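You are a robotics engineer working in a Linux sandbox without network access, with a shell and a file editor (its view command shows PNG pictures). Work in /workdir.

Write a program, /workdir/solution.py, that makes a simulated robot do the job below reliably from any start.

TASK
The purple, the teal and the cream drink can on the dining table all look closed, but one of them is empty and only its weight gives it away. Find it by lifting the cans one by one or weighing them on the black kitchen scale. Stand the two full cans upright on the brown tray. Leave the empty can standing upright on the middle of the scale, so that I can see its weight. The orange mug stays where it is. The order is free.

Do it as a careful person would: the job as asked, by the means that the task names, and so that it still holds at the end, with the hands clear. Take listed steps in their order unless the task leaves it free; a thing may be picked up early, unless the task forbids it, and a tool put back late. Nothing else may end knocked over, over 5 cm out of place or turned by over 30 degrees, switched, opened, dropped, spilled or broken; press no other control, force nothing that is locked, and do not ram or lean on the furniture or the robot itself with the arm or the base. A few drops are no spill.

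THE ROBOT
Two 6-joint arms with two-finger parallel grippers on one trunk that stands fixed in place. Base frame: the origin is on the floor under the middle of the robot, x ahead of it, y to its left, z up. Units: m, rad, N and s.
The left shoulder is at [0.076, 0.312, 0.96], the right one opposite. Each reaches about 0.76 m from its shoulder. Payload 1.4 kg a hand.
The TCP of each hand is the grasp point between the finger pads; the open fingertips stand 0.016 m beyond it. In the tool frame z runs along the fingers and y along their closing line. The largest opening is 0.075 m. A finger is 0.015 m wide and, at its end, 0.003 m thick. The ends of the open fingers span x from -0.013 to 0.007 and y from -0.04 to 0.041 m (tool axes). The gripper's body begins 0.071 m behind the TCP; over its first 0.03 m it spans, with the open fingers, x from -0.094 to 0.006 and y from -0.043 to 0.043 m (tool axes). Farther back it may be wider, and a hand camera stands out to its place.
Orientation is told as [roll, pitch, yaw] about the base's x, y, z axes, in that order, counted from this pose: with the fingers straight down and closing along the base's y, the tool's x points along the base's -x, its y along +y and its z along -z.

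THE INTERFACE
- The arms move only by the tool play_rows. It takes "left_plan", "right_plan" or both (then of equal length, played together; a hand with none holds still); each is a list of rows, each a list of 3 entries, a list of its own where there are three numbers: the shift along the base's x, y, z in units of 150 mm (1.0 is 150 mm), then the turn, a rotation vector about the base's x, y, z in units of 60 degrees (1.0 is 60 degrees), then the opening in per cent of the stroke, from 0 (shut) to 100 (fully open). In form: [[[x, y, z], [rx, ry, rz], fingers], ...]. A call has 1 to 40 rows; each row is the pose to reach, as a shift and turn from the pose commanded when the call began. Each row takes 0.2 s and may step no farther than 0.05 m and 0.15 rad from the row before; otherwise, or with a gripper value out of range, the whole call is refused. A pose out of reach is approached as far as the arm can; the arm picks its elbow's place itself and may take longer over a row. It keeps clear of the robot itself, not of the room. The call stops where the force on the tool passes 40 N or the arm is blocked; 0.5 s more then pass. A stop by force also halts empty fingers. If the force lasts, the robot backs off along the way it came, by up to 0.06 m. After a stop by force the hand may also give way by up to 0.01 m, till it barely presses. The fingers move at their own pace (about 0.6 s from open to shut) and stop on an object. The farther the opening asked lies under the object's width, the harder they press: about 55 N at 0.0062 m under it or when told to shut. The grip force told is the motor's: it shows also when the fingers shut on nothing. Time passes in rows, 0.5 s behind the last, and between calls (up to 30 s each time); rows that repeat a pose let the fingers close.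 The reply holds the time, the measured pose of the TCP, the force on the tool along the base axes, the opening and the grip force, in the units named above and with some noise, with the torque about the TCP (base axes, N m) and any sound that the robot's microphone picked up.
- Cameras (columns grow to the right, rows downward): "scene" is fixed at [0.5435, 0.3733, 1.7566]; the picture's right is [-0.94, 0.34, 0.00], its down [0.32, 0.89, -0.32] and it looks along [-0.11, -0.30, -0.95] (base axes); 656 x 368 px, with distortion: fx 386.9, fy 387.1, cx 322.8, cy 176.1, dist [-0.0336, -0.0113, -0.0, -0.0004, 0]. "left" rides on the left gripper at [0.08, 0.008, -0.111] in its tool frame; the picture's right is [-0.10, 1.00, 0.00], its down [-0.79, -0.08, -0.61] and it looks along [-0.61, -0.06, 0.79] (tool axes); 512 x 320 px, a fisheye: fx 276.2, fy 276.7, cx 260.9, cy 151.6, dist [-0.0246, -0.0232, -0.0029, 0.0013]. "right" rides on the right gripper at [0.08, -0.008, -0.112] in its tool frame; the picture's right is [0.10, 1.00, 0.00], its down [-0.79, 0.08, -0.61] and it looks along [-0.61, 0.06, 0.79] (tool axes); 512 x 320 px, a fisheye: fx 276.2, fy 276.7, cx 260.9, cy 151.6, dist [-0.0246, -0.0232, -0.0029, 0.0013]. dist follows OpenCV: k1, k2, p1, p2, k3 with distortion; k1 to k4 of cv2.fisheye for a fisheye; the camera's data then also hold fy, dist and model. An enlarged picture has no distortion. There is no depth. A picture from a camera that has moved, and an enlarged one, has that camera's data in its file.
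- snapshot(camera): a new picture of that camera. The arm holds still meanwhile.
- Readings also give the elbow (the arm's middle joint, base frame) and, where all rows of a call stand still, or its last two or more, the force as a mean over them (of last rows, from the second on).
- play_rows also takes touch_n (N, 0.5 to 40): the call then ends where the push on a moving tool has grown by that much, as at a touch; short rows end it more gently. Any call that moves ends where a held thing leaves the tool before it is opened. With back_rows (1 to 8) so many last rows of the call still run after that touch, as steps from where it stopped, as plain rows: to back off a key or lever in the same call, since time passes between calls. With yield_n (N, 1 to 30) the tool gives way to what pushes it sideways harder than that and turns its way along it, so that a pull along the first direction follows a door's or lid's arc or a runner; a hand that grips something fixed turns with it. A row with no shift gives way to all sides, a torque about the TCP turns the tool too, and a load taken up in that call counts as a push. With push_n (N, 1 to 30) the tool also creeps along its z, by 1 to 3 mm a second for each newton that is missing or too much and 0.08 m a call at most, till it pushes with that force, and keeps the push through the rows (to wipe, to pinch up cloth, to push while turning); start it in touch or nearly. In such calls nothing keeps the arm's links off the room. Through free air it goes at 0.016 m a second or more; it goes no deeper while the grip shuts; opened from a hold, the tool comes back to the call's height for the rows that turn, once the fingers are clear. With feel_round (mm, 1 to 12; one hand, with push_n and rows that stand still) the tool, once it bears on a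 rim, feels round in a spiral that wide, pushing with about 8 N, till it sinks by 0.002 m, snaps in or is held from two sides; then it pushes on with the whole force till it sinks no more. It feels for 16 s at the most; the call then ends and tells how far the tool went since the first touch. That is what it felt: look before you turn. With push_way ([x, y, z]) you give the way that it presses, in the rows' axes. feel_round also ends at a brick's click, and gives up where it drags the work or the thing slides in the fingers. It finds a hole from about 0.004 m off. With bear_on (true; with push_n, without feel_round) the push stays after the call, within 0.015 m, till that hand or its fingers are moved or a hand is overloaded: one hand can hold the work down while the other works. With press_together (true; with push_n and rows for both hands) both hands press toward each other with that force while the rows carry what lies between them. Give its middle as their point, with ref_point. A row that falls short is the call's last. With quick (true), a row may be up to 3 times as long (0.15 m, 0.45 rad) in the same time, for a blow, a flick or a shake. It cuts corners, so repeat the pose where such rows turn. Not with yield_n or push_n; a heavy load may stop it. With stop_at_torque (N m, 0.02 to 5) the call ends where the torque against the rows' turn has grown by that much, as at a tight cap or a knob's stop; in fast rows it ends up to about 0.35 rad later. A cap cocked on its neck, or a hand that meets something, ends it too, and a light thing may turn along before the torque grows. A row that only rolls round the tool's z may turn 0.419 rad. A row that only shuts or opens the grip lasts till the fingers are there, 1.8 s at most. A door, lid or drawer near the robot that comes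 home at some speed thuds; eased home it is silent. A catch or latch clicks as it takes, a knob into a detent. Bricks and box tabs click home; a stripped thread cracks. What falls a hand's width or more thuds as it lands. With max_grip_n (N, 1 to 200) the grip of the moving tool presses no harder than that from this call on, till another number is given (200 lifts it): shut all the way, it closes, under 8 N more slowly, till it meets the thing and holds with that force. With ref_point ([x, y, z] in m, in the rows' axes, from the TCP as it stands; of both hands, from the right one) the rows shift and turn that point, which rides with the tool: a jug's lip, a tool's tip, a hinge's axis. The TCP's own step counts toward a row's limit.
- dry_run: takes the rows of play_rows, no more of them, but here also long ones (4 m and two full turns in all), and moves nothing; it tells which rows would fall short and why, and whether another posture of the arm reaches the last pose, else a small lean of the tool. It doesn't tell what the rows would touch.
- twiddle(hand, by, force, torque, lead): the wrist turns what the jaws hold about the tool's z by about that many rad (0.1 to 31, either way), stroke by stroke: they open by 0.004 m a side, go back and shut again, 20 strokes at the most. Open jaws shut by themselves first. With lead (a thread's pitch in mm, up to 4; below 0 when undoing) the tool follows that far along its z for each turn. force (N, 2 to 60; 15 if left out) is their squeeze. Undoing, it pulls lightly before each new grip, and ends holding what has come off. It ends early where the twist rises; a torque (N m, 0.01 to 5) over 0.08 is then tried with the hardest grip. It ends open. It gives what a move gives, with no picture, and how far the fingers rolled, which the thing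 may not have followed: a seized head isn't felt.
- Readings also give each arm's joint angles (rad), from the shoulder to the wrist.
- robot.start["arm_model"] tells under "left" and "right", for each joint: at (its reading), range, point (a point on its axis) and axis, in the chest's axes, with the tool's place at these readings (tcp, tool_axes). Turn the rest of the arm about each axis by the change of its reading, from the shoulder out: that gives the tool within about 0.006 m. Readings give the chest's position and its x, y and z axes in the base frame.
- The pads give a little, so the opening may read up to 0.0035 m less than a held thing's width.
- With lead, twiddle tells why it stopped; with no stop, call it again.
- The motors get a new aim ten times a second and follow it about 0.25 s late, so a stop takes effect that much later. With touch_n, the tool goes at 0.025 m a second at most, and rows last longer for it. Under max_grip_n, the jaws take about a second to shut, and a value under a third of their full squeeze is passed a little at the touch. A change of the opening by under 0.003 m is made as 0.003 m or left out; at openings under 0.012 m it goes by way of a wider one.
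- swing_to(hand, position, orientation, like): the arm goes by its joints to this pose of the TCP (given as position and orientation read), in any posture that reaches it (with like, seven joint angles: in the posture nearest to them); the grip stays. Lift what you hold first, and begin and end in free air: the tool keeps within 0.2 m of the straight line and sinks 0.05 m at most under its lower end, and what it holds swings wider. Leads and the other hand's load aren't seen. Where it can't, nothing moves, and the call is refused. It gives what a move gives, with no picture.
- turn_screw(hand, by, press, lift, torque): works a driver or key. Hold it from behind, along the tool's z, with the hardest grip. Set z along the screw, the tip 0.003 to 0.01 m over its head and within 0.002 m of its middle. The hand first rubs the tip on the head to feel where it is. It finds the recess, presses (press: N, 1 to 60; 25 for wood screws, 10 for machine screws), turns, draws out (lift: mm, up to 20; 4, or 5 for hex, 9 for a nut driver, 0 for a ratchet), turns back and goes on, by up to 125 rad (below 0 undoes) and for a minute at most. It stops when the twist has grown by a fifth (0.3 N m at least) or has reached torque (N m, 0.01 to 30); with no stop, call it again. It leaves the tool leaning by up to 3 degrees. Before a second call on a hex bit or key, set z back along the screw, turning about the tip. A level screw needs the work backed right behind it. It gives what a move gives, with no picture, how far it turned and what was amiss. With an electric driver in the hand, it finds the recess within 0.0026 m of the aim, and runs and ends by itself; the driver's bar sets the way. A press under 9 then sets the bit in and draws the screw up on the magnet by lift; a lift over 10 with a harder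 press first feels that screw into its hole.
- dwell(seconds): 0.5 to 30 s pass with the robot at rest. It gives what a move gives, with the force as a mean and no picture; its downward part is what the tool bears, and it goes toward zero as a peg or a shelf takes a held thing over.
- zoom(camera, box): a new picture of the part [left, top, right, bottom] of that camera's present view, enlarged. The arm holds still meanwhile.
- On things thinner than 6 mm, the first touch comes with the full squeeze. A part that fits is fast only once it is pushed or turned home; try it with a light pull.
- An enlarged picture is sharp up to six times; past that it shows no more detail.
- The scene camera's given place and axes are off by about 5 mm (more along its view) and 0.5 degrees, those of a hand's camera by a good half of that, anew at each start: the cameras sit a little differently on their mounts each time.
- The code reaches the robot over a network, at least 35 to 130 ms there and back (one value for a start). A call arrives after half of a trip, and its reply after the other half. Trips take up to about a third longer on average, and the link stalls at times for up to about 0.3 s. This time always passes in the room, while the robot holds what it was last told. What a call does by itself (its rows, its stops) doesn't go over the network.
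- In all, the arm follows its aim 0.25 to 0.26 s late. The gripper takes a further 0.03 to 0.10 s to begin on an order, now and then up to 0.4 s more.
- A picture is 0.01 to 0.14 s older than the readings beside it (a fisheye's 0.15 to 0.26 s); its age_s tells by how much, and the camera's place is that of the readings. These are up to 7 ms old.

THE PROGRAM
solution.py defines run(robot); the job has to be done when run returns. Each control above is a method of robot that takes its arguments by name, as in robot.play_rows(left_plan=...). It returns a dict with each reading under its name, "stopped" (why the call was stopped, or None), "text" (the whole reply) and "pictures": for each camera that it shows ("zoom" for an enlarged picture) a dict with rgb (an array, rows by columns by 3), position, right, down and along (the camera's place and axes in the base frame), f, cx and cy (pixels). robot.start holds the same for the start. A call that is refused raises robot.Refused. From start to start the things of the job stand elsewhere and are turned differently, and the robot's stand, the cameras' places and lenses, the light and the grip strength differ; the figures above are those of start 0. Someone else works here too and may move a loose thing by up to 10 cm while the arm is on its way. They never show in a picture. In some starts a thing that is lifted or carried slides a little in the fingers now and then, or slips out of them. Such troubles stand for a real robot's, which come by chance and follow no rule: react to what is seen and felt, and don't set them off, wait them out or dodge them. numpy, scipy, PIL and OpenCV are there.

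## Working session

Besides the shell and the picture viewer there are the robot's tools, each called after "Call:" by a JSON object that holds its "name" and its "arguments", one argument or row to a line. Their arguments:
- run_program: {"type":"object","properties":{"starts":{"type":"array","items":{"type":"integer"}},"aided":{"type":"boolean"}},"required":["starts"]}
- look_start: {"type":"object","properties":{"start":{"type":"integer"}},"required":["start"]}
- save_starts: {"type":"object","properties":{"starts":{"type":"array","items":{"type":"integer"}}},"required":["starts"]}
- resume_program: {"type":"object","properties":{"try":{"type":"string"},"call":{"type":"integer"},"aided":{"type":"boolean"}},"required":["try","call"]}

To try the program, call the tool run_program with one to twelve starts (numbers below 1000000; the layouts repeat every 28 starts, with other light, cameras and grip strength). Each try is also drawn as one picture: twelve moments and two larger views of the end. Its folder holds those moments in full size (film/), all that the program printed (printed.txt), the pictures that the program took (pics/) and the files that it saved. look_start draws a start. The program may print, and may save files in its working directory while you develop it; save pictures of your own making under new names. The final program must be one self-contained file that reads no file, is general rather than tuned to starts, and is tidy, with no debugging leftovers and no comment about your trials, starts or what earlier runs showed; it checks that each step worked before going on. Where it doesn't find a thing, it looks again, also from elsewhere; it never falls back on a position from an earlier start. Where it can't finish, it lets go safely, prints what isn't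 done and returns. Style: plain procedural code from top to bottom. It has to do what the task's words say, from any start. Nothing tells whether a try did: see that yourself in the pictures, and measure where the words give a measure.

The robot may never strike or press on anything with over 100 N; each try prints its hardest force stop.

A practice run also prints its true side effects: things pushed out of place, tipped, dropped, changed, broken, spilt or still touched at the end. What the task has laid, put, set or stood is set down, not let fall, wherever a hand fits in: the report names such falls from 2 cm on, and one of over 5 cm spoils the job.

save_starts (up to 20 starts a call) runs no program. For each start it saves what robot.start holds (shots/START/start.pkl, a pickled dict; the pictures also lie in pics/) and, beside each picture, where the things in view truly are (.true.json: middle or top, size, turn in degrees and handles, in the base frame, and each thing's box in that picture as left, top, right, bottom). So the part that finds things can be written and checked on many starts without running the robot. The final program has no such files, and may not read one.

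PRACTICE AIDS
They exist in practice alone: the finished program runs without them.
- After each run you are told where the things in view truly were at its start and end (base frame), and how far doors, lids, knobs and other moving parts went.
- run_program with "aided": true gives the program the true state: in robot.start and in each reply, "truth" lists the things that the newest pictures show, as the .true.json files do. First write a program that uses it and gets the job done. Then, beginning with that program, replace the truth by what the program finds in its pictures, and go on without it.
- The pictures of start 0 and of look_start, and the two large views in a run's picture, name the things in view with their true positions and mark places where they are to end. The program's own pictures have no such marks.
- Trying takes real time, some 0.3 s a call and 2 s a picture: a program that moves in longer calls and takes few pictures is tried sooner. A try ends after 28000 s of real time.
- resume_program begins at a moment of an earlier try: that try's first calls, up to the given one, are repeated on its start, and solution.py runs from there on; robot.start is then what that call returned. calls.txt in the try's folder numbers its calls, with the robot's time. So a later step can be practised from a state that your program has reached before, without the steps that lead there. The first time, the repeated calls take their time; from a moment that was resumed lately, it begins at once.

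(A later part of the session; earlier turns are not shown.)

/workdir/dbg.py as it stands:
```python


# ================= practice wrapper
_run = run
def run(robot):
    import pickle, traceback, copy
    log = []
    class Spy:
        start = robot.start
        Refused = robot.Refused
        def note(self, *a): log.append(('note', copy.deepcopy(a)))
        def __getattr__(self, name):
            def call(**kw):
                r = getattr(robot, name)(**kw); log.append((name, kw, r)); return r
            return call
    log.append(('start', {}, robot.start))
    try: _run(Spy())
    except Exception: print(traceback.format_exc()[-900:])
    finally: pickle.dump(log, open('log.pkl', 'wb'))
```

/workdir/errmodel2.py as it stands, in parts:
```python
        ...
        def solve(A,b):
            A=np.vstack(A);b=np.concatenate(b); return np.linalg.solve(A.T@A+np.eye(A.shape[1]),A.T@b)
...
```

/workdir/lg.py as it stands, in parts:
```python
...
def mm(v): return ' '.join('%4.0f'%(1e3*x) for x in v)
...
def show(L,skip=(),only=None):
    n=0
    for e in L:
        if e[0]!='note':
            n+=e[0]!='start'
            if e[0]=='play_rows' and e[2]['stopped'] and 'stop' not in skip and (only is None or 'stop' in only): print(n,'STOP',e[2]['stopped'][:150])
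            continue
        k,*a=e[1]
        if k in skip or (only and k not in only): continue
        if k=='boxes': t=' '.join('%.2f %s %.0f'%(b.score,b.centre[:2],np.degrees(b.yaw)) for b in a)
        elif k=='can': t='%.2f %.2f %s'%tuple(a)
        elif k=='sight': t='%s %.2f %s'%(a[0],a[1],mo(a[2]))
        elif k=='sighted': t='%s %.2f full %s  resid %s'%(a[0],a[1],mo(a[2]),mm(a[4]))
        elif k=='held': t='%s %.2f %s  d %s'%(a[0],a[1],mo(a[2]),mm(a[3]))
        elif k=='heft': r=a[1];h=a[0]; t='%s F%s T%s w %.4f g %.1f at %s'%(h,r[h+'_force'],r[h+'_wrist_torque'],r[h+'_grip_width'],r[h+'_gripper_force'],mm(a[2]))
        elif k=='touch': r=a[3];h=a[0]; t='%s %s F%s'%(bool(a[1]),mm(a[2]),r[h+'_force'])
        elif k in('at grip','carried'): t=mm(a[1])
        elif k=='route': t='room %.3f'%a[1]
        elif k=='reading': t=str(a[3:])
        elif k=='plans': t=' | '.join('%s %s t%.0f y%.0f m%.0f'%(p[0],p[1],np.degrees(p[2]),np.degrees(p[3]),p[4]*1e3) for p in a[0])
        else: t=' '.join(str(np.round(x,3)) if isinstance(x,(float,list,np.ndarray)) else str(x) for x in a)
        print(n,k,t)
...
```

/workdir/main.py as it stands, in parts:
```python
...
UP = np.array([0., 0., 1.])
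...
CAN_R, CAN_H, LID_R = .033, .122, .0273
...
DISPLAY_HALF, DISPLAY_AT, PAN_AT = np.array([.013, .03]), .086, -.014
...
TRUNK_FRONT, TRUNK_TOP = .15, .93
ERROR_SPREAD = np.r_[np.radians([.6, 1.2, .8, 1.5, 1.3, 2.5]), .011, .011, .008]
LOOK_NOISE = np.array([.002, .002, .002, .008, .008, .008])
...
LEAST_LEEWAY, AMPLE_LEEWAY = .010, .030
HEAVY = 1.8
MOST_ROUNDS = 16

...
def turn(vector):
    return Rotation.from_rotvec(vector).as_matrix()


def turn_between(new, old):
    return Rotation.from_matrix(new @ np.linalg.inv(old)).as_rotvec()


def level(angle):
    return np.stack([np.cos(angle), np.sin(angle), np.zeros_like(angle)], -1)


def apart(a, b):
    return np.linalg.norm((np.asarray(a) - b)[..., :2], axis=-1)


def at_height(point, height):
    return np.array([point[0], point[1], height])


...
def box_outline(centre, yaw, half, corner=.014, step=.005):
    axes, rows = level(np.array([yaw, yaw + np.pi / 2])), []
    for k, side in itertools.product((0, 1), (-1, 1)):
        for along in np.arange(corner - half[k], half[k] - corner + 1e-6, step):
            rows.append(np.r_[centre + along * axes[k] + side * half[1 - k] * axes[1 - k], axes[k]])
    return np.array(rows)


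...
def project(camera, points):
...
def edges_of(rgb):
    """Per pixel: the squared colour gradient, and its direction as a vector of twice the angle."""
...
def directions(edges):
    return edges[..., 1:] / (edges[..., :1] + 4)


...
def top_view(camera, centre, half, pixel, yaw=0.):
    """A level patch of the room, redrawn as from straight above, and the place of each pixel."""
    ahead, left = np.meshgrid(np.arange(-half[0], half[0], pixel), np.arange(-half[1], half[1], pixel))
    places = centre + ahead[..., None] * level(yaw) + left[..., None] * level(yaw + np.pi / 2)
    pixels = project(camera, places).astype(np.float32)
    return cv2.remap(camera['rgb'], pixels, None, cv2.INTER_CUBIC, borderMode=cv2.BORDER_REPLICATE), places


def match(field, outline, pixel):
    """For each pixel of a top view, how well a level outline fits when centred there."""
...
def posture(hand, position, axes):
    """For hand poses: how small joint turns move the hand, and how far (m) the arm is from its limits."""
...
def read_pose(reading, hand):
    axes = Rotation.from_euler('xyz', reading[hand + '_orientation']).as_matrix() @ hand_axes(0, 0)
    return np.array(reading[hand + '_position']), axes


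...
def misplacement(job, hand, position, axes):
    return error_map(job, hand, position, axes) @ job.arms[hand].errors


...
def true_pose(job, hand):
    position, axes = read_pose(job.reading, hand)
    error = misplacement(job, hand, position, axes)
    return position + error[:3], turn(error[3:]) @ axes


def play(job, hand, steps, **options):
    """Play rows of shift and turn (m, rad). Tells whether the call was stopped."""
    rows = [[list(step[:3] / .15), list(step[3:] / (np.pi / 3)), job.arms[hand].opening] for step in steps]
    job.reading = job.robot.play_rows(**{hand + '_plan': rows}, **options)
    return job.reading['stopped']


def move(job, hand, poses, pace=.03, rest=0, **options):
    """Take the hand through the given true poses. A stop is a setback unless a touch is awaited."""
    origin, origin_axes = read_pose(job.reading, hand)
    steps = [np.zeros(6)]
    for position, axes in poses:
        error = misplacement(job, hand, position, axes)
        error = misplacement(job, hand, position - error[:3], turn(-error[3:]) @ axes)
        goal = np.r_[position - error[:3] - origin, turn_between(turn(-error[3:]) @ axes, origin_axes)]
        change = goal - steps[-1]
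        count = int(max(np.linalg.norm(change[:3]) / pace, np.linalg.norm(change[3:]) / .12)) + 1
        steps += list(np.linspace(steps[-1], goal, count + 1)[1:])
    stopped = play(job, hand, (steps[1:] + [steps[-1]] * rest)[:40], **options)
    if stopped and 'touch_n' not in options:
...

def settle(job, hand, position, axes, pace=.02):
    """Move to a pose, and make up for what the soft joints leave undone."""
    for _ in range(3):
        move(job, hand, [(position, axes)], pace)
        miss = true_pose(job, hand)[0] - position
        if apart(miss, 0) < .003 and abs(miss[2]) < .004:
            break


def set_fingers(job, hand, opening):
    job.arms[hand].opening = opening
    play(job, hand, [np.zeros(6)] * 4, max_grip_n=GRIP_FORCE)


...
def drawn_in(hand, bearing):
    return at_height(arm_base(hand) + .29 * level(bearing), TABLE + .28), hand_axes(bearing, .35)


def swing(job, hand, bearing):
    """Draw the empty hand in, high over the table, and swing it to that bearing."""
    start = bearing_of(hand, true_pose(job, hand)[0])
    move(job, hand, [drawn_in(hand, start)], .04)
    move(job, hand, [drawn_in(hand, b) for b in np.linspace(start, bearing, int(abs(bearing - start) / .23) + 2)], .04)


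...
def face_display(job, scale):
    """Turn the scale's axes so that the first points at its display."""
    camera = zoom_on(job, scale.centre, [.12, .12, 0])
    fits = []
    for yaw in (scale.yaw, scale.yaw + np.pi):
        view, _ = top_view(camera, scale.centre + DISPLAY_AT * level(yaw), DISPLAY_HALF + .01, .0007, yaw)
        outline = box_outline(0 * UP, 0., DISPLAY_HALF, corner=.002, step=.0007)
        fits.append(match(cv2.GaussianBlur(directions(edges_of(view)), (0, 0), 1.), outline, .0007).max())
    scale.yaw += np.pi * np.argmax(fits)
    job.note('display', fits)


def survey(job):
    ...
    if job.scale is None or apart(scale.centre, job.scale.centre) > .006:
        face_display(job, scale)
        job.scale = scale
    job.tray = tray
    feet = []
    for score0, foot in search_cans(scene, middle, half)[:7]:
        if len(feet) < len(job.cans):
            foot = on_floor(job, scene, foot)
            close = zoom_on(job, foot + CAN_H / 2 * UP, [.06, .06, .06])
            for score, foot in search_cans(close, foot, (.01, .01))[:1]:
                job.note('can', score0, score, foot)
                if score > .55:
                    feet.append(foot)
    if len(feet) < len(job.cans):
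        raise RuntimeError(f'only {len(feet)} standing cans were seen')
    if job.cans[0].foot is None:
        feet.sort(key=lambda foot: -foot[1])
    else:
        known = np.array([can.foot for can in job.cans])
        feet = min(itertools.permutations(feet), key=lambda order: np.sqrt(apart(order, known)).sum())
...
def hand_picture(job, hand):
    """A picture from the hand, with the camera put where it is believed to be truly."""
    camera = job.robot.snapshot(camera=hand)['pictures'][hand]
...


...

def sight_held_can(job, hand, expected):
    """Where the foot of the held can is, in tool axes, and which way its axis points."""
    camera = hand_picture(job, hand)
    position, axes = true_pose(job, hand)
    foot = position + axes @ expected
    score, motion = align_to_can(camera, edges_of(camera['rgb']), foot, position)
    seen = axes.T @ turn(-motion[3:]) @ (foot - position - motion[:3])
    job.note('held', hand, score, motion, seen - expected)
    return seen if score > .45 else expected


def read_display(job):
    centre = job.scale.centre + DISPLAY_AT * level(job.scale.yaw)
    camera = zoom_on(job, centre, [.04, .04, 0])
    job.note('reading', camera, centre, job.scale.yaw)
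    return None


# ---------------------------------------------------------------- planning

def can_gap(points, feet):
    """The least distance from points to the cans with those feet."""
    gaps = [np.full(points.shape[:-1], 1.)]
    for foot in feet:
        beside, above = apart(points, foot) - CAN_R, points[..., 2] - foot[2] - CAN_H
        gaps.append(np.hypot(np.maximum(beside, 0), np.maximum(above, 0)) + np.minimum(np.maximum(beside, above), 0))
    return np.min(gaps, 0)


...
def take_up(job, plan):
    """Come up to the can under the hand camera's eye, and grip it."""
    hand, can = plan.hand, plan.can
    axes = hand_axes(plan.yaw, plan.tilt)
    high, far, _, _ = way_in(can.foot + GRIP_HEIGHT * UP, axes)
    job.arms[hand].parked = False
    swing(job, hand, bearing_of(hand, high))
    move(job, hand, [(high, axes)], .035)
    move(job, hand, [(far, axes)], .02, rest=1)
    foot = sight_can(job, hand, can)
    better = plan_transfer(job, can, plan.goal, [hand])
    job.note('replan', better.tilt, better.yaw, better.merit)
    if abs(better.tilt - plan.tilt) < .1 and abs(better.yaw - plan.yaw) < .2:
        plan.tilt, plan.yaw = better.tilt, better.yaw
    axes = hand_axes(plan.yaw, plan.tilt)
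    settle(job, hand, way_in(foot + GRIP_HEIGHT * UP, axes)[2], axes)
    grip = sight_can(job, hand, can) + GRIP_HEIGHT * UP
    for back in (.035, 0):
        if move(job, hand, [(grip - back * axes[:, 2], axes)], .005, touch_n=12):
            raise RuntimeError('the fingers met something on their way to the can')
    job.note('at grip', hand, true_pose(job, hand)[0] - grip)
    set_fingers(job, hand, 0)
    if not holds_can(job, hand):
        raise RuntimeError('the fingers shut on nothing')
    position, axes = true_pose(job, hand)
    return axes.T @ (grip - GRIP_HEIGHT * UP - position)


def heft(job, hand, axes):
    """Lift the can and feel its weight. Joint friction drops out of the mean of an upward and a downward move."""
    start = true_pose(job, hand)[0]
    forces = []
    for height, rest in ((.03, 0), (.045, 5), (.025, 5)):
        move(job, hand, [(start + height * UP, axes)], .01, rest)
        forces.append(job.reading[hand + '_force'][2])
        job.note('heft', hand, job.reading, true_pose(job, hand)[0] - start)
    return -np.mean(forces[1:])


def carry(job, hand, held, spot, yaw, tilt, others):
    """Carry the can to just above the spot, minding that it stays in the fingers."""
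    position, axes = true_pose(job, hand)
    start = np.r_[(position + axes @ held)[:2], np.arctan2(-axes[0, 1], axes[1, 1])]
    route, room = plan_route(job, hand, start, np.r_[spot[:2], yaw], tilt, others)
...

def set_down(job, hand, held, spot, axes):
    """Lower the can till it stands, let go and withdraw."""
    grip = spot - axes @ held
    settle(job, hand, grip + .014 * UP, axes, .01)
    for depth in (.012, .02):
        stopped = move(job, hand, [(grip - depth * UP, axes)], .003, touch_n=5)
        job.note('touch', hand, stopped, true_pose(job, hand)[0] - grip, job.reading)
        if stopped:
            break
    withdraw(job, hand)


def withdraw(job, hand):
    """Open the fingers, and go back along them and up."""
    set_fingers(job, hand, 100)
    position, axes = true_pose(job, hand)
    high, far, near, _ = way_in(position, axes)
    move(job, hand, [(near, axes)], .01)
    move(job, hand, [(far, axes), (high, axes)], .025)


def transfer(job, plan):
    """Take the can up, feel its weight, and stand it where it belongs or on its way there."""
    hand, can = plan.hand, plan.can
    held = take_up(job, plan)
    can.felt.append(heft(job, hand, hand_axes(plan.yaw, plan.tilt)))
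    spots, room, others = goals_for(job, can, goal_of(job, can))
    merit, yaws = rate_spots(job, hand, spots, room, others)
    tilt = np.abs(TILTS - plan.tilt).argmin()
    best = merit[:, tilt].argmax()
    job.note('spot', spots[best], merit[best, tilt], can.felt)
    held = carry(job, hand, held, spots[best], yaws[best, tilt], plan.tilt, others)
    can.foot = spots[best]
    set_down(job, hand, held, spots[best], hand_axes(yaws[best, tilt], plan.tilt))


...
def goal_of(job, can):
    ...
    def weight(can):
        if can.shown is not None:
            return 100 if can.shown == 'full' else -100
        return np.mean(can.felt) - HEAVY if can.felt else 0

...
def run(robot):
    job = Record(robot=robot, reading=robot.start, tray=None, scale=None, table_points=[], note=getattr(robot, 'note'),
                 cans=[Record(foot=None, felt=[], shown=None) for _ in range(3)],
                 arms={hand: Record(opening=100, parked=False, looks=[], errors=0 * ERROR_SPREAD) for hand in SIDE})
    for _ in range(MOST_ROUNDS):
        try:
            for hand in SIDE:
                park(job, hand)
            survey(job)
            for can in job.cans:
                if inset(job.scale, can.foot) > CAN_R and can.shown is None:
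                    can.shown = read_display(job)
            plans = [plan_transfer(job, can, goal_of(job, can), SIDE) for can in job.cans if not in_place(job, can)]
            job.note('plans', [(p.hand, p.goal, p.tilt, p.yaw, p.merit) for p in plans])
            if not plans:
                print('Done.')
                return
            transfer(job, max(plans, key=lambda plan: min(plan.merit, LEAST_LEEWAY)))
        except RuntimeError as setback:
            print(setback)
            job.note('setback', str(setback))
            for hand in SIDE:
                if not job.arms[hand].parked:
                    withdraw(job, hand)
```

View /workdir/pics/a.png

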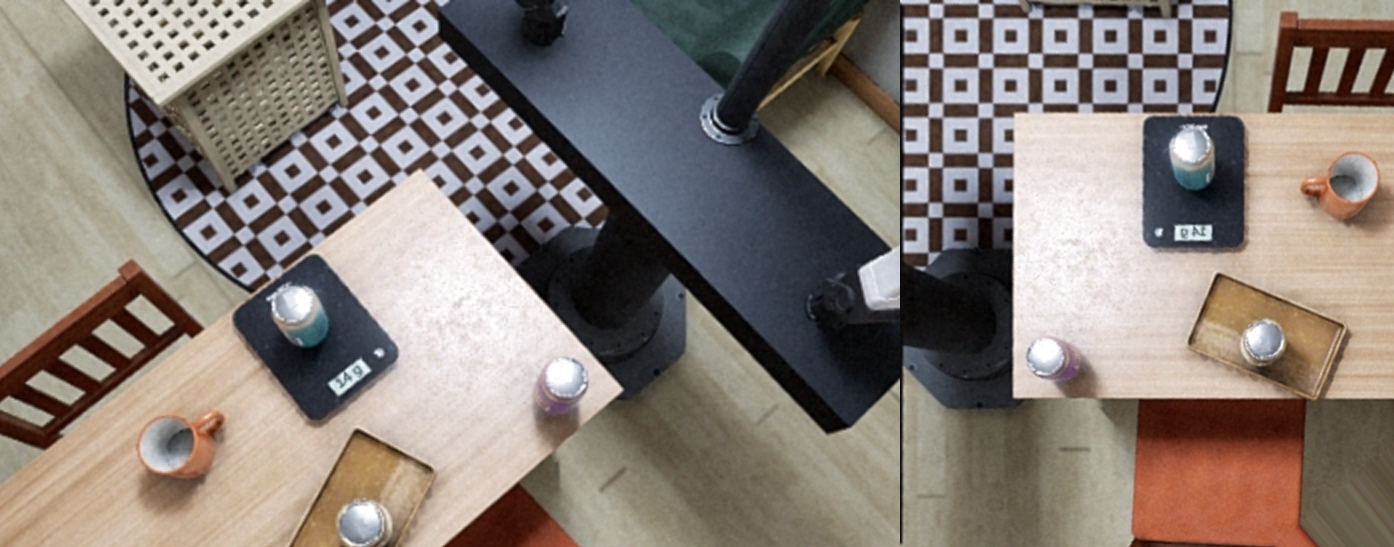

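```bash
cd /workdir && cat > ed.py <<'E'
import re
def load(): return open('/workdir/main.py').read()
def sub(s,a,b,n=1):
    assert s.count(a)>=1,('missing',a[:60]); assert n!=1 or s.count(a)==1,('many',a[:60]); return s.replace(a,b)
def fn(s,name,new):
    m=re.search(r'^def %s\(.*?(?=^\S|\Z)'%name,s,re.S|re.M); assert m,name
    return s[:m.start()]+(new.strip('\n')+'\n\n\n' if new.strip() else '')+s[m.end():]
def save(s):
    s=s.rstrip('\n')+'\n'; open('/workdir/main.py','w').write(s); open('/workdir/solution.py','w').write(s+open('/workdir/dbg.py').read())
E
python - <<'E'
from ed import *
s=load()
s=sub(s,"ERROR_SPREAD =","""STIFFNESS = np.array([80, 80, 80, 10, 10, 10])
STICTION = np.radians([.15, .55, .45, .35, .25, .15])
ERROR_SPREAD =""")
s=fn(s,'play','''
def play(job, hand, steps, **options):
    """Play rows of shift and turn (m, rad). A stop is a setback."""
    rows = [[list(step[:3] / .15), list(step[3:] / (np.pi / 3)), job.arms[hand].opening] for step in steps]
    job.reading = job.robot.play_rows(**{hand + '_plan': rows}, **options)
    if job.reading['stopped']:
        raise RuntimeError(f"the {hand} arm {job.reading['stopped']}")


def lead(arm, effects, steps, load):
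    """What to add to each step so that the soft, sticking joints really make it, while the load changes."""
    changes = np.diff(steps, axis=0, prepend=steps[:1])
    lags = []
    for effect, change, weight in zip(effects, changes, np.linspace(arm.load, load, len(steps))):
        arm.heading = np.clip(arm.heading + np.linalg.pinv(effect) @ change / .003, -1, 1)
        lags.append(effect @ (STICTION * arm.heading + effect[2] * weight / STIFFNESS))
    arm.load = load
    return np.array(lags) - lags[0]
''')
s=fn(s,'move','''
def move(job, hand, poses, pace=.03, load=None, **options):
    """Take the hand through the given true poses, by so much a row. With load, that is what it bears at the end."""
    arm = job.arms[hand]
    origin, origin_axes = read_pose(job.reading, hand)
    steps = [np.zeros(6)]
    for position, axes in poses:
        error = misplacement(job, hand, position, axes)
        error = misplacement(job, hand, position - error[:3], turn(-error[3:]) @ axes)
        goal = np.r_[position - error[:3] - origin, turn_between(turn(-error[3:]) @ axes, origin_axes)]
        change = goal - steps[-1]
        count = int(max(np.linalg.norm(change[:3]) / pace, np.linalg.norm(change[3:]) / .1)) + 1
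        steps += list(np.linspace(steps[-1], goal, (count if load is None else max(count, 5)) + 1)[1:])
    steps = np.array(steps[:41])
    effects = posture(hand, origin + steps[:, :3], turn(steps[:, 3:]) @ origin_axes)[0]
    play(job, hand, (steps + lead(arm, effects, steps, arm.load if load is None else load))[1:], **options)
''')
s=fn(s,'settle','''
def settle(job, hand, position, axes, pace=.02):
    """Move to a pose, and make up for what is left undone."""
    for _ in range(3):
        move(job, hand, [(position, axes)], pace)
        job.note('carried', hand, true_pose(job, hand)[0] - position)
        if np.linalg.norm(true_pose(job, hand)[0] - position) < .004:
            break
''')
s=sub(s,"""    move(job, hand, [drawn_in(hand, start)], .04)
    move(job, hand, [drawn_in(hand, b) for b in np.linspace(start, bearing, int(abs(bearing - start) / .23) + 2)], .04)""",
"""    move(job, hand, [drawn_in(hand, start)])
    move(job, hand, [drawn_in(hand, b) for b in np.linspace(start, bearing, int(abs(bearing - start) / .28) + 2)[1:]])""")
s=fn(s,'zoom_on','''
def zoom_on(job, centre, half, pixel):
    """An enlarged scene picture of a box-shaped piece of the room, with pixels of about that size (m)."""
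    scene = job.robot.start['pictures']['scene']
    pixels = project(scene, centre + np.array(list(itertools.product((-1, 1), repeat=3))) * half)
    size = np.array(scene['rgb'].shape[1::-1])
    low = np.clip(pixels.min(0), 0, size - 40)
    high = np.clip(pixels.max(0), low + 40, size)
    camera = job.robot.zoom(camera='scene', box=[int(v) for v in (*low, *high)])['pictures']['zoom']
    gain = min(1., np.linalg.norm(centre - camera['position']) / camera['f'] / pixel)
    return dict(camera, rgb=cv2.resize(camera['rgb'], None, fx=gain, fy=gain, interpolation=cv2.INTER_AREA),
                f=camera['f'] * gain, cx=(camera['cx'] + .5) * gain - .5, cy=(camera['cy'] + .5) * gain - .5)
''')
s=sub(s,"[.12, .12, 0])","[.12, .12, 0], .0007)")
s=sub(s,"""            close = zoom_on(job, foot + CAN_H / 2 * UP, [.06, .06, .06])""","""            close = zoom_on(job, foot + CAN_H / 2 * UP, [.07, .07, .06], .0013)""")
s=sub(s,"                if score > .55:","                if score > .6 and all(apart(foot, other) > 1.8 * CAN_R for other in feet):")
s=fn(s,'sight_held_can','''
def sight_held_can(job, hand, expected):
    """Where the foot of the held can is, in tool axes, and which way its axis points."""
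    camera = hand_picture(job, hand)
    job.note('inhand', hand, true_pose(job, hand), expected, {k: v for k, v in camera.items() if k != 'rgb'})
    return expected
''')
s=fn(s,'read_display','''
def read_display(job):
    """How many digits the scale shows before its unit, or None if that can't be made out."""
    scale = job.scale
    centre = scale.centre + DISPLAY_AT * level(scale.yaw)
    camera = zoom_on(job, centre, [.045, .045, 0], .0004)
    view, places = top_view(camera, centre, DISPLAY_HALF + .01, .0005, scale.yaw)
    frame = box_outline(0 * UP, 0., DISPLAY_HALF, corner=.002, step=.0005)
    fit = match(cv2.GaussianBlur(directions(edges_of(view)), (0, 0), 1.5), frame, .0005)
    view, _ = top_view(camera, places.reshape(-1, 3)[fit.argmax()], DISPLAY_HALF - .0015, .0003, scale.yaw)
    grey = cv2.GaussianBlur(cv2.cvtColor(view, cv2.COLOR_RGB2GRAY), (0, 0), 1.).astype(np.float32)
    ink = cv2.morphologyEx(grey, cv2.MORPH_BLACKHAT, np.ones((15, 15)))
    _, _, blots, _ = cv2.connectedComponentsWithStats(np.uint8(ink > .5 * np.percentile(ink, 97)))
    glyphs = (blots[1:, cv2.CC_STAT_WIDTH] > .007 / .0003).sum()
    job.note('reading', view, ink, fit.max(), glyphs)
    return glyphs - 1 if fit.max() > .4 and 2 <= glyphs <= 4 else None
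''')
s=sub(s,"""    move(job, hand, [(high, axes)], .035)
    move(job, hand, [(far, axes)], .02, rest=1)""","""    move(job, hand, [(high, axes)])
    move(job, hand, [(far, axes)], .02)""")
s=sub(s,"""        if move(job, hand, [(grip - back * axes[:, 2], axes)], .005, touch_n=12):
            raise RuntimeError('the fingers met something on their way to the can')
""","""        move(job, hand, [(grip - back * axes[:, 2], axes)], .005, touch_n=12)
""")
s=fn(s,'heft','''
def heft(job, hand, axes):
    """Lift the can and feel its weight (N), by how far the soft joints give under it."""
    start, weight = true_pose(job, hand)[0], HEAVY
    for height in (.025, .038):
        move(job, hand, [(start + height * UP, axes)], .008, load=weight)
        position, reached = true_pose(job, hand)
        effect = posture(hand, *read_pose(job.reading, hand))[0]
        short = np.linalg.solve(effect, np.r_[start + height * UP - position, turn_between(axes, reached)]) / STICTION
        give = effect[2] / STIFFNESS / STICTION
        weight = np.clip(weight + short @ give / (give @ give), 0, 5)
        job.note('heft', hand, job.reading, position - start, weight)
    move(job, hand, [(start + .04 * UP, axes)], load=weight)
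    return weight
''')
s=fn(s,'set_down','''
def set_down(job, hand, held, spot, axes):
    """Lower the can in small steps till it sinks no more, hand its weight over, let go and withdraw."""
    grip = spot - axes @ held
    move(job, hand, [(grip + .02 * UP, axes)], .01)
    settle(job, hand, grip + .01 * UP, axes, .005)
    heights = [true_pose(job, hand)[0][2]]
    while heights[-1] > grip[2] - .02 and (len(heights) < 3 or heights[-3] - heights[-1] > .003):
        move(job, hand, [(at_height(grip, heights[-1] - .004), axes)], .003)
        heights.append(true_pose(job, hand)[0][2])
    job.note('touch', hand, (np.array(heights) - grip[2]) * 1e3, true_pose(job, hand)[0] - grip)
    move(job, hand, [true_pose(job, hand)], load=0)
    sight_held_can(job, hand, held)
    withdraw(job, hand)
''')
s=sub(s,"""    set_fingers(job, hand, 100)
    position, axes = true_pose(job, hand)
""","""    before = true_pose(job, hand)[0]
    set_fingers(job, hand, 100)
    position, axes = true_pose(job, hand)
    job.note('released', hand, position - before)
""")
s=sub(s,"move(job, hand, [(near, axes)], .01)","move(job, hand, [(near, axes)], .01, load=0)")
s=sub(s,"""    held = take_up(job, plan)
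""","""    held = take_up(job, plan)
    sight_held_can(job, hand, held)
""")
s=sub(s,"return 100 if can.shown == 'full' else -100","return 100 if can.shown > 2 else -100")
s=sub(s,"looks=[], errors=0 * ERROR_SPREAD)","looks=[], errors=0 * ERROR_SPREAD, load=0., heading=0)")
s=sub(s,"transfer(job, max(plans, key=lambda plan: min(plan.merit, LEAST_LEEWAY)))","transfer(job, plans[np.argmax([min(plan.merit, LEAST_LEEWAY) - .002 * k for k, plan in enumerate(plans)])])")
s=sub(s,"MOST_ROUNDS = 16","MOST_ROUNDS = 8")
s=sub(s,"print(setback)","print(str(setback)[:120])")
save(s)
s=open('lg.py').read()
s=sub(s,"""t='%s F%s T%s w %.4f g %.1f at %s'%(h,r[h+'_force'],r[h+'_wrist_torque'],r[h+'_grip_width'],r[h+'_gripper_force'],mm(a[2]))""","""t='%s W %.2f F%s w %.4f at %s'%(h,a[3],r[h+'_force'],r[h+'_grip_width'],mm(a[2]))""")
s=sub(s,"""r=a[3];h=a[0]; t='%s %s F%s'%(bool(a[1]),mm(a[2]),r[h+'_force'])""","""t='%s  %s'%(np.round(a[1],1),mm(a[2]))""")
s=sub(s,"('at grip','carried')","('at grip','carried','released')")
s=sub(s,"t=str(a[3:])","t=str(a[2:])")
s=sub(s,"        elif k=='route'","        elif k=='inhand': continue\n        elif k=='route'")
open('lg.py','w').write(s)
E
```

```text
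(no output)
```

Call:
{"name": "run_program", "arguments": {
  "starts": [1,3,4,5,6,7,8,9],
  "aided": true
}}

```text
start 1: the program ran to its end; ended at 292 s after 220 calls; force stops 0; side effects: none; picture: runs/007_start1/film.png
truly, at the start (base frame, m): drink can middle [0.367, 0.144, 0.808], turned 137.0 degrees; amenity tray middle [0.698, 0.111, 0.758], turned -176.0 degrees; drink can middle [0.36, -0.101, 0.808], turned -168.0 degrees; empty can middle [0.395, 0.021, 0.808], turned 94.0 degrees; kitchen scale pan top [0.63, -0.181, 0.765], turned 180.0 degrees; kitchen scale tare button middle [0.575, -0.077, 0.766], slid to -0.0 (shut 0.0, open 0.002)
truly, at the end (base frame, m): drink can middle [0.735, 0.121, 0.813], turned -133.0 degrees; amenity tray middle [0.698, 0.111, 0.758], turned -176.0 degrees; drink can middle [0.647, 0.108, 0.813], turned -134.0 degrees; empty can middle [0.632, -0.178, 0.826], turned 73.0 degrees; kitchen scale pan top [0.63, -0.181, 0.765], turned 180.0 degrees
truly, parts that move: kitchen scale tare button slides from 0 (shut) to 2 (open) mm: -0 at the start, -0 to -0 on the way, -0 at the end
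the scale and the tray were not both seen
the scale and the tray were not both seen
the scale and the tray were not both seen

start 3: the program ran to its end; ended at 349 s after 261 calls; force stops 0; side effects: none; picture: runs/007_start3/film.png
truly, at the start (base frame, m): drink can middle [0.364, 0.114, 0.808], turned 86.0 degrees; amenity tray middle [0.66, 0.15, 0.758], turned -1.0 degrees; drink can middle [0.472, -0.122, 0.808], turned -109.0 degrees; empty can middle [0.413, -0.003, 0.808], turned -56.0 degrees; kitchen scale pan top [0.63, -0.131, 0.765], turned 180.0 degrees; kitchen scale tare button middle [0.575, -0.027, 0.766], slid to -0.0 (shut 0.0, open 0.002); kitchen scale middle [0.63, -0.113, 0.756], turned 180.0 degrees
truly, at the end (base frame, m): drink can middle [0.704, 0.151, 0.813], turned 163.0 degrees; amenity tray middle [0.66, 0.15, 0.758], turned -1.0 degrees; drink can middle [0.615, 0.149, 0.813], turned -78.0 degrees; empty can middle [0.631, -0.123, 0.826], turned -54.0 degrees; kitchen scale pan top [0.63, -0.131, 0.765], turned 180.0 degrees
truly, parts that move: kitchen scale tare button slides from 0 (shut) to 2 (open) mm: -0 at the start, -0 to -0 on the way, -0 at the end
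the left arm stopped in row 7 (left hand): the held thing left the tool; the commanded pose is now the measured one
only 2 standing cans were seen
only 2 standing cans were seen

start 4: the program ran to its end; ended at 176 s after 135 calls; force stops 0; side effects: none; picture: runs/007_start4/film.png
truly, at the start (base frame, m): drink can middle [0.312, 0.199, 0.808], turned -51.0 degrees; amenity tray middle [0.649, 0.163, 0.758], turned 170.0 degrees; drink can middle [0.32, -0.05, 0.808], turned -89.0 degrees; empty can middle [0.415, 0.027, 0.808], turned -66.0 degrees; kitchen scale pan top [0.58, -0.081, 0.765], turned 180.0 degrees; kitchen scale tare button middle [0.525, 0.023, 0.766], slid to -0.0 (shut 0.0, open 0.002); kitchen scale middle [0.58, -0.063, 0.756], turned 180.0 degrees
truly, at the end (base frame, m): drink can middle [0.699, 0.161, 0.813], turned -5.0 degrees; amenity tray middle [0.649, 0.163, 0.758], turned 170.0 degrees; drink can middle [0.605, 0.169, 0.813], turned -48.0 degrees; empty can middle [0.587, -0.08, 0.826], turned -45.0 degrees; kitchen scale pan top [0.58, -0.081, 0.765], turned 180.0 degrees
truly, parts that move: kitchen scale tare button slides from 0 (shut) to 2 (open) mm: -0 at the start, -0 to -0 on the way, -0 at the end
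Done.

start 5: the program ran to its end; ended at 432 s after 327 calls; force stops 0; side effects: none; picture: runs/007_start5/film.png
truly, at the start (base frame, m): drink can middle [0.402, 0.131, 0.808], turned -35.0 degrees; amenity tray middle [0.642, 0.162, 0.758], turned 155.0 degrees; drink can middle [0.312, -0.202, 0.808], turned 126.0 degrees; empty can middle [0.331, -0.078, 0.808], turned -146.0 degrees; kitchen scale pan top [0.58, -0.131, 0.765], turned 180.0 degrees; kitchen scale tare button middle [0.525, -0.027, 0.766], slid to -0.0 (shut 0.0, open 0.002); kitchen scale middle [0.58, -0.113, 0.756], turned 180.0 degrees
truly, at the end (base frame, m): drink can middle [0.689, 0.143, 0.813], turned 10.0 degrees; amenity tray middle [0.642, 0.162, 0.758], turned 155.0 degrees; drink can middle [0.609, 0.175, 0.813], turned 175.0 degrees; empty can middle [0.578, -0.121, 0.826], turned -177.0 degrees; kitchen scale pan top [0.58, -0.131, 0.765], turned 180.0 degrees; kitchen scale tare button middle [0.525, -0.027, 0.766], slid to -0.0 (shut 0.0, open 0.002); kitchen scale middle [0.58, -0.113, 0.756], turned 180.0 degrees; mug middle [0.811, -0.093, 0.793], turned 180.0 degrees
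truly, parts that move: kitchen scale tare button slides from 0 (shut) to 2 (open) mm: -0 at the start, -0 to -0 on the way, -0 at the end
the can is not where it was seen

start 6: the program ran to its end; ended at 206 s after 158 calls; force stops 0; side effects: none; picture: runs/007_start6/film.png
truly, at the start (base frame, m): drink can middle [0.496, 0.126, 0.808], turned -140.0 degrees; amenity tray middle [0.7, 0.215, 0.758], turned 11.0 degrees; drink can middle [0.485, -0.077, 0.808], turned -140.0 degrees; empty can middle [0.381, 0.035, 0.808], turned -134.0 degrees; kitchen scale pan top [0.63, -0.081, 0.765], turned 180.0 degrees; kitchen scale tare button middle [0.575, 0.023, 0.766], slid to -0.0 (shut 0.0, open 0.002); kitchen scale middle [0.63, -0.063, 0.756], turned 180.0 degrees
truly, at the end (base frame, m): drink can middle [0.749, 0.221, 0.813], turned -106.0 degrees; amenity tray middle [0.7, 0.215, 0.758], turned 11.0 degrees; drink can middle [0.657, 0.199, 0.813], turned -109.0 degrees; empty can middle [0.635, -0.072, 0.826], turned -135.0 degrees; kitchen scale pan top [0.63, -0.081, 0.765], turned -180.0 degrees
truly, parts that move: kitchen scale tare button slides from 0 (shut) to 2 (open) mm: -0 at the start, -0 to -0 on the way, -0 at the end
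the left arm stopped in row 5 (left hand): the held thing left the tool; the commanded pose is now the measured one
Done.

start 7: the program ran to its end; ended at 380 s after 305 calls; force stops 0; side effects: none; picture: runs/007_start7/film.png
truly, at the start (base frame, m): drink can middle [0.455, 0.067, 0.808], turned -42.0 degrees; amenity tray middle [0.751, 0.093, 0.758], turned -157.0 degrees; drink can middle [0.441, -0.196, 0.808], turned 139.0 degrees; empty can middle [0.465, -0.046, 0.808], turned -18.0 degrees; kitchen scale pan top [0.63, -0.181, 0.765], turned 180.0 degrees; kitchen scale tare button middle [0.575, -0.077, 0.766], slid to -0.0 (shut 0.0, open 0.002); kitchen scale middle [0.63, -0.163, 0.756], turned 180.0 degrees
truly, at the end (base frame, m): drink can middle [0.757, 0.114, 0.813], turned -28.0 degrees; amenity tray middle [0.751, 0.093, 0.758], turned -157.0 degrees; drink can middle [0.704, 0.059, 0.813], turned -160.0 degrees; empty can middle [0.634, -0.175, 0.826], turned -34.0 degrees
truly, parts that move: kitchen scale tare button slides from 0 (shut) to 2 (open) mm: -0 at the start, -0 to -0 on the way, -0 at the end
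Done.

start 8: the program ran to its end; ended at 272 s after 207 calls; force stops 1, the hardest at 163 N; side effects: guest can tipped; guest can was dropped, not set down; picture: runs/007_start8/film.png
truly, at the start (base frame, m): drink can middle [0.337, 0.153, 0.808], turned 161.0 degrees; amenity tray middle [0.547, 0.137, 0.758], turned 1.0 degrees; drink can middle [0.352, -0.206, 0.808], turned 106.0 degrees; empty can middle [0.407, -0.071, 0.808], turned -8.0 degrees; kitchen scale pan top [0.58, -0.181, 0.765], turned 180.0 degrees; kitchen scale tare button middle [0.525, -0.077, 0.766], slid to -0.0 (shut 0.0, open 0.002); kitchen scale middle [0.58, -0.163, 0.756], turned 180.0 degrees
truly, at the end (base frame, m): drink can middle [0.59, 0.14, 0.813], turned -165.0 degrees; amenity tray middle [0.547, 0.137, 0.758], turned 1.0 degrees; drink can middle [0.579, -0.167, 0.826], turned 104.0 degrees; empty can middle [0.79, -0.215, 0.78], turned -146.0 degrees; kitchen scale pan top [0.58, -0.181, 0.765], turned 180.0 degrees; kitchen scale tare button middle [0.525, -0.077, 0.766], slid to -0.0 (shut 0.0, open 0.002); kitchen scale middle [0.58, -0.163, 0.756], turned 180.0 degrees; mug middle [0.811, -0.143, 0.793], turned 180.0 degrees
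truly, parts that move: kitchen scale tare button slides from 0 (shut) to 2 (open) mm: -0 at the start, -0 to -0 on the way, -0 at the end
the right arm stopped in row 8 (right hand): the held thing left the tool; the commanded pose is now the measured one
the left arm stopped in row 2 (left hand): the force on the tool passed its limit at 163 N (the readings are from after 
dling of the above exception, another exception occurred:

Traceback (most recent call last):
  File "solution.py", line 843, in run
    try: _run(Spy())
         ~~~~^^^^^^^
  File "solution.py", line 826, in run
    withdraw(job, hand)
    ~~~~~~~~^^^^^^^^^^^
  File "solution.py", line 763, in withdraw
    move(job, hand, [(far, axes), (high, axes)], .025)
    ~~~~^^^^^^^^^^^^^^^^^^^^^^^^^^^^^^^^^^^^^^^^^^^^^^
  File "solution.py", line 392, in move
    play(job, hand, (steps + lead(arm, effects, steps, arm.load if load is None else load))[1:], **options)
    ~~~~^^^^^^^^^^^^^^^^^^^^^^^^^^^^^^^^^^^^^^^^^^^^^^^^^^^^^^^^^^^^^^^^^^^^^^^^^^^^^^^^^^^^^^^^^^^^^^^^^^^
  File "solution.py", line 364, in play
    raise RuntimeError(f"the {hand} arm {job.reading['stopped']}")
RuntimeError: the left arm stopped in row 8 (left hand): the arm was blocked; the commanded pose is now the measured one

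start 9: the program ran to its end; ended at 175 s after 129 calls; force stops 0; side effects: none; picture: runs/007_start9/film.png
truly, at the start (base frame, m): drink can middle [0.33, 0.172, 0.808], turned -89.0 degrees; amenity tray middle [0.73, 0.136, 0.758], turned -174.0 degrees; drink can middle [0.431, -0.055, 0.808], turned -122.0 degrees; empty can middle [0.326, 0.057, 0.808], turned 14.0 degrees; kitchen scale pan top [0.58, -0.131, 0.765], turned 180.0 degrees; kitchen scale tare button middle [0.525, -0.027, 0.766], slid to -0.0 (shut 0.0, open 0.002); kitchen scale middle [0.58, -0.113, 0.756], turned 180.0 degrees
truly, at the end (base frame, m): drink can middle [0.76, 0.138, 0.813], turned -46.0 degrees; amenity tray middle [0.73, 0.136, 0.758], turned -174.0 degrees; drink can middle [0.676, 0.122, 0.813], turned -96.0 degrees; empty can middle [0.586, -0.125, 0.826], turned -26.0 degrees; kitchen scale pan top [0.58, -0.131, 0.765], turned -180.0 degrees
truly, parts that move: kitchen scale tare button slides from 0 (shut) to 2 (open) mm: -0 at the start, -0 to -0 on the way, -0 at the end
the left arm stopped in row 1 (left hand): the arm was blocked; the commanded pose is now the measured one
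Done.
```

```bash
cd /workdir && python lg.py 7 8 -carried -boxes -sighted -replan -display | cut -c1-190 | sed -n 4,200p
```

```text
9 plans left tray t40 y-49 m29 | left tray t45 y-47 m29 | left tray t45 y-60 m29
14 sight left 0.81   -6   -1   -1 /  0.6   2.1  -0.4
16 sight left 0.83    2    2   -0 /  0.3   0.8   0.1
18 at grip    2   -2    3
21 heft left W 2.76 F[-0.6, 0.3, -7.6] w 0.0647 at   -4    4   19
22 heft left W 2.28 F[4.5, -0.6, -5.3] w 0.0647 at    3   -1   41
23 spot [0.587 0.136 0.755] 0.029 [2.281]
23 route room 0.041
41 touch [ 9.8  5.8  1.4 -1.6 -2.2 -2. ]     2   -2   -2
44 released    0    0    0
50 can 0.77 0.86 [0.587 0.136 0.755]
51 can 0.73 0.84 [ 0.406 -0.074  0.747]
52 can 0.70 0.73 [ 0.35  -0.21   0.747]
52 plans right scale t45 y33 m30 | left tray t45 y-60 m29
57 sight right 0.87   -1  -19  -10 / -2.4   4.7  -1.2
59 sight right 0.77    1   -1   -3 / -0.7   1.0  -0.1
61 at grip   -1   -1   -0
64 heft right W 0.00 F[1.0, 0.2, -2.6] w 0.0633 at    6    4   32
65 heft right W 2.03 F[0.1, 0.3, -2.0] w 0.0633 at   -7   -5   28
66 spot [0.487 0.136 0.755] 0.024 [2.032]
66 route room 0.041
88 touch [12.4 10.1  5.9  4.1  2.1 -2.2 -4.1 -4.6]     1    1   -5
91 released    1    1    3
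97 can 0.79 0.84 [0.487 0.14  0.755]
98 can 0.77 0.86 [0.587 0.137 0.755]
99 can 0.66 0.72 [ 0.35  -0.21   0.747]
99 plans right scale t30 y27 m30
104 sight right 0.79   -3    3   -1 / -0.1  -0.3   0.2
106 sight right 0.81   -0   -0    2 /  0.0  -0.7  -0.0
108 at grip   -3   -1   -3
111 heft right W 3.51 F[-0.4, 0.9, -6.8] w 0.0651 at   -4   -1   24
112 heft right W 1.52 F[3.5, 1.9, -4.5] w 0.0651 at    6    1   41
113 spot [ 0.578 -0.178  0.765] 0.041 [1.52]
113 route room 0.041
117 STOP stopped in row 8 (right hand): the held thing left the tool; the commanded pose is now the measured one
117 setback the right arm stopped in row 8 (right hand): the held thing left the tool; the commanded pose is now the measured one
118 released    0   -1   -0
124 can 0.79 0.84 [0.487 0.14  0.755]
125 can 0.76 0.86 [0.587 0.137 0.755]
126 can 0.72 0.77 [ 0.395 -0.194  0.747]
126 plans right scale t40 y18 m31
131 sight right 0.76   -3    1   -1 /  0.3  -0.8   0.2
133 sight right 0.84   -0    2    0 /  0.0  -0.4   0.1
135 at grip    1    1    1
138 heft right W 2.67 F[4.1, -0.1, -5.5] w 0.0657 at   -5   -1   19
139 heft right W 1.85 F[0.9, 0.3, -5.5] w 0.0657 at    3    0   40
140 spot [ 0.578 -0.178  0.765] 0.041 [1.52  1.853]
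140 route room 0.056
158 touch [ 9.6  6.1  2.2 -1.5 -2.  -2.5]     2   -0   -2
161 released    0    0   -0
167 can 0.82 0.91 [ 0.578 -0.172  0.765]
168 can 0.79 0.84 [0.487 0.14  0.755]
169 can 0.76 0.86 [0.587 0.137 0.755]
170 reading [np.float32(0.6295786), np.int64(4)]
170 plans left scale t60 y-21 m-71 | right tray t45 y14 m-1119
175 sight left 0.71   -0   -1   -2 /  0.1  -0.7  -0.1
177 sight left 0.74    1   -2   -0 / -0.3  -0.3  -0.1
179 at grip    1    1   -0
182 heft left W 0.51 F[-0.1, 0.1, -2.0] w 0.0632 at    6   -2   35
183 heft left W 1.64 F[0.4, -0.1, -2.1] w 0.0632 at   -5    2   29
184 spot [ 0.578 -0.178  0.765] -0.066 [2.032 1.643]
184 route room -0.019
201 touch [39.6 59.5 63.1]    12   -8   63
204 STOP stopped in row 2 (left hand): the force on the tool passed its limit at 163 N (the readings are from after the stop); the commanded pose is now the me
204 setback the left arm stopped in row 2 (left hand): the force on the tool passed its limit at 163 N (the readings are from after the stop); the commanded pose is now the measured one
205 released    1   -1    5
207 STOP stopped in row 8 (left hand): the arm was blocked; the commanded pose is now the measured one
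```

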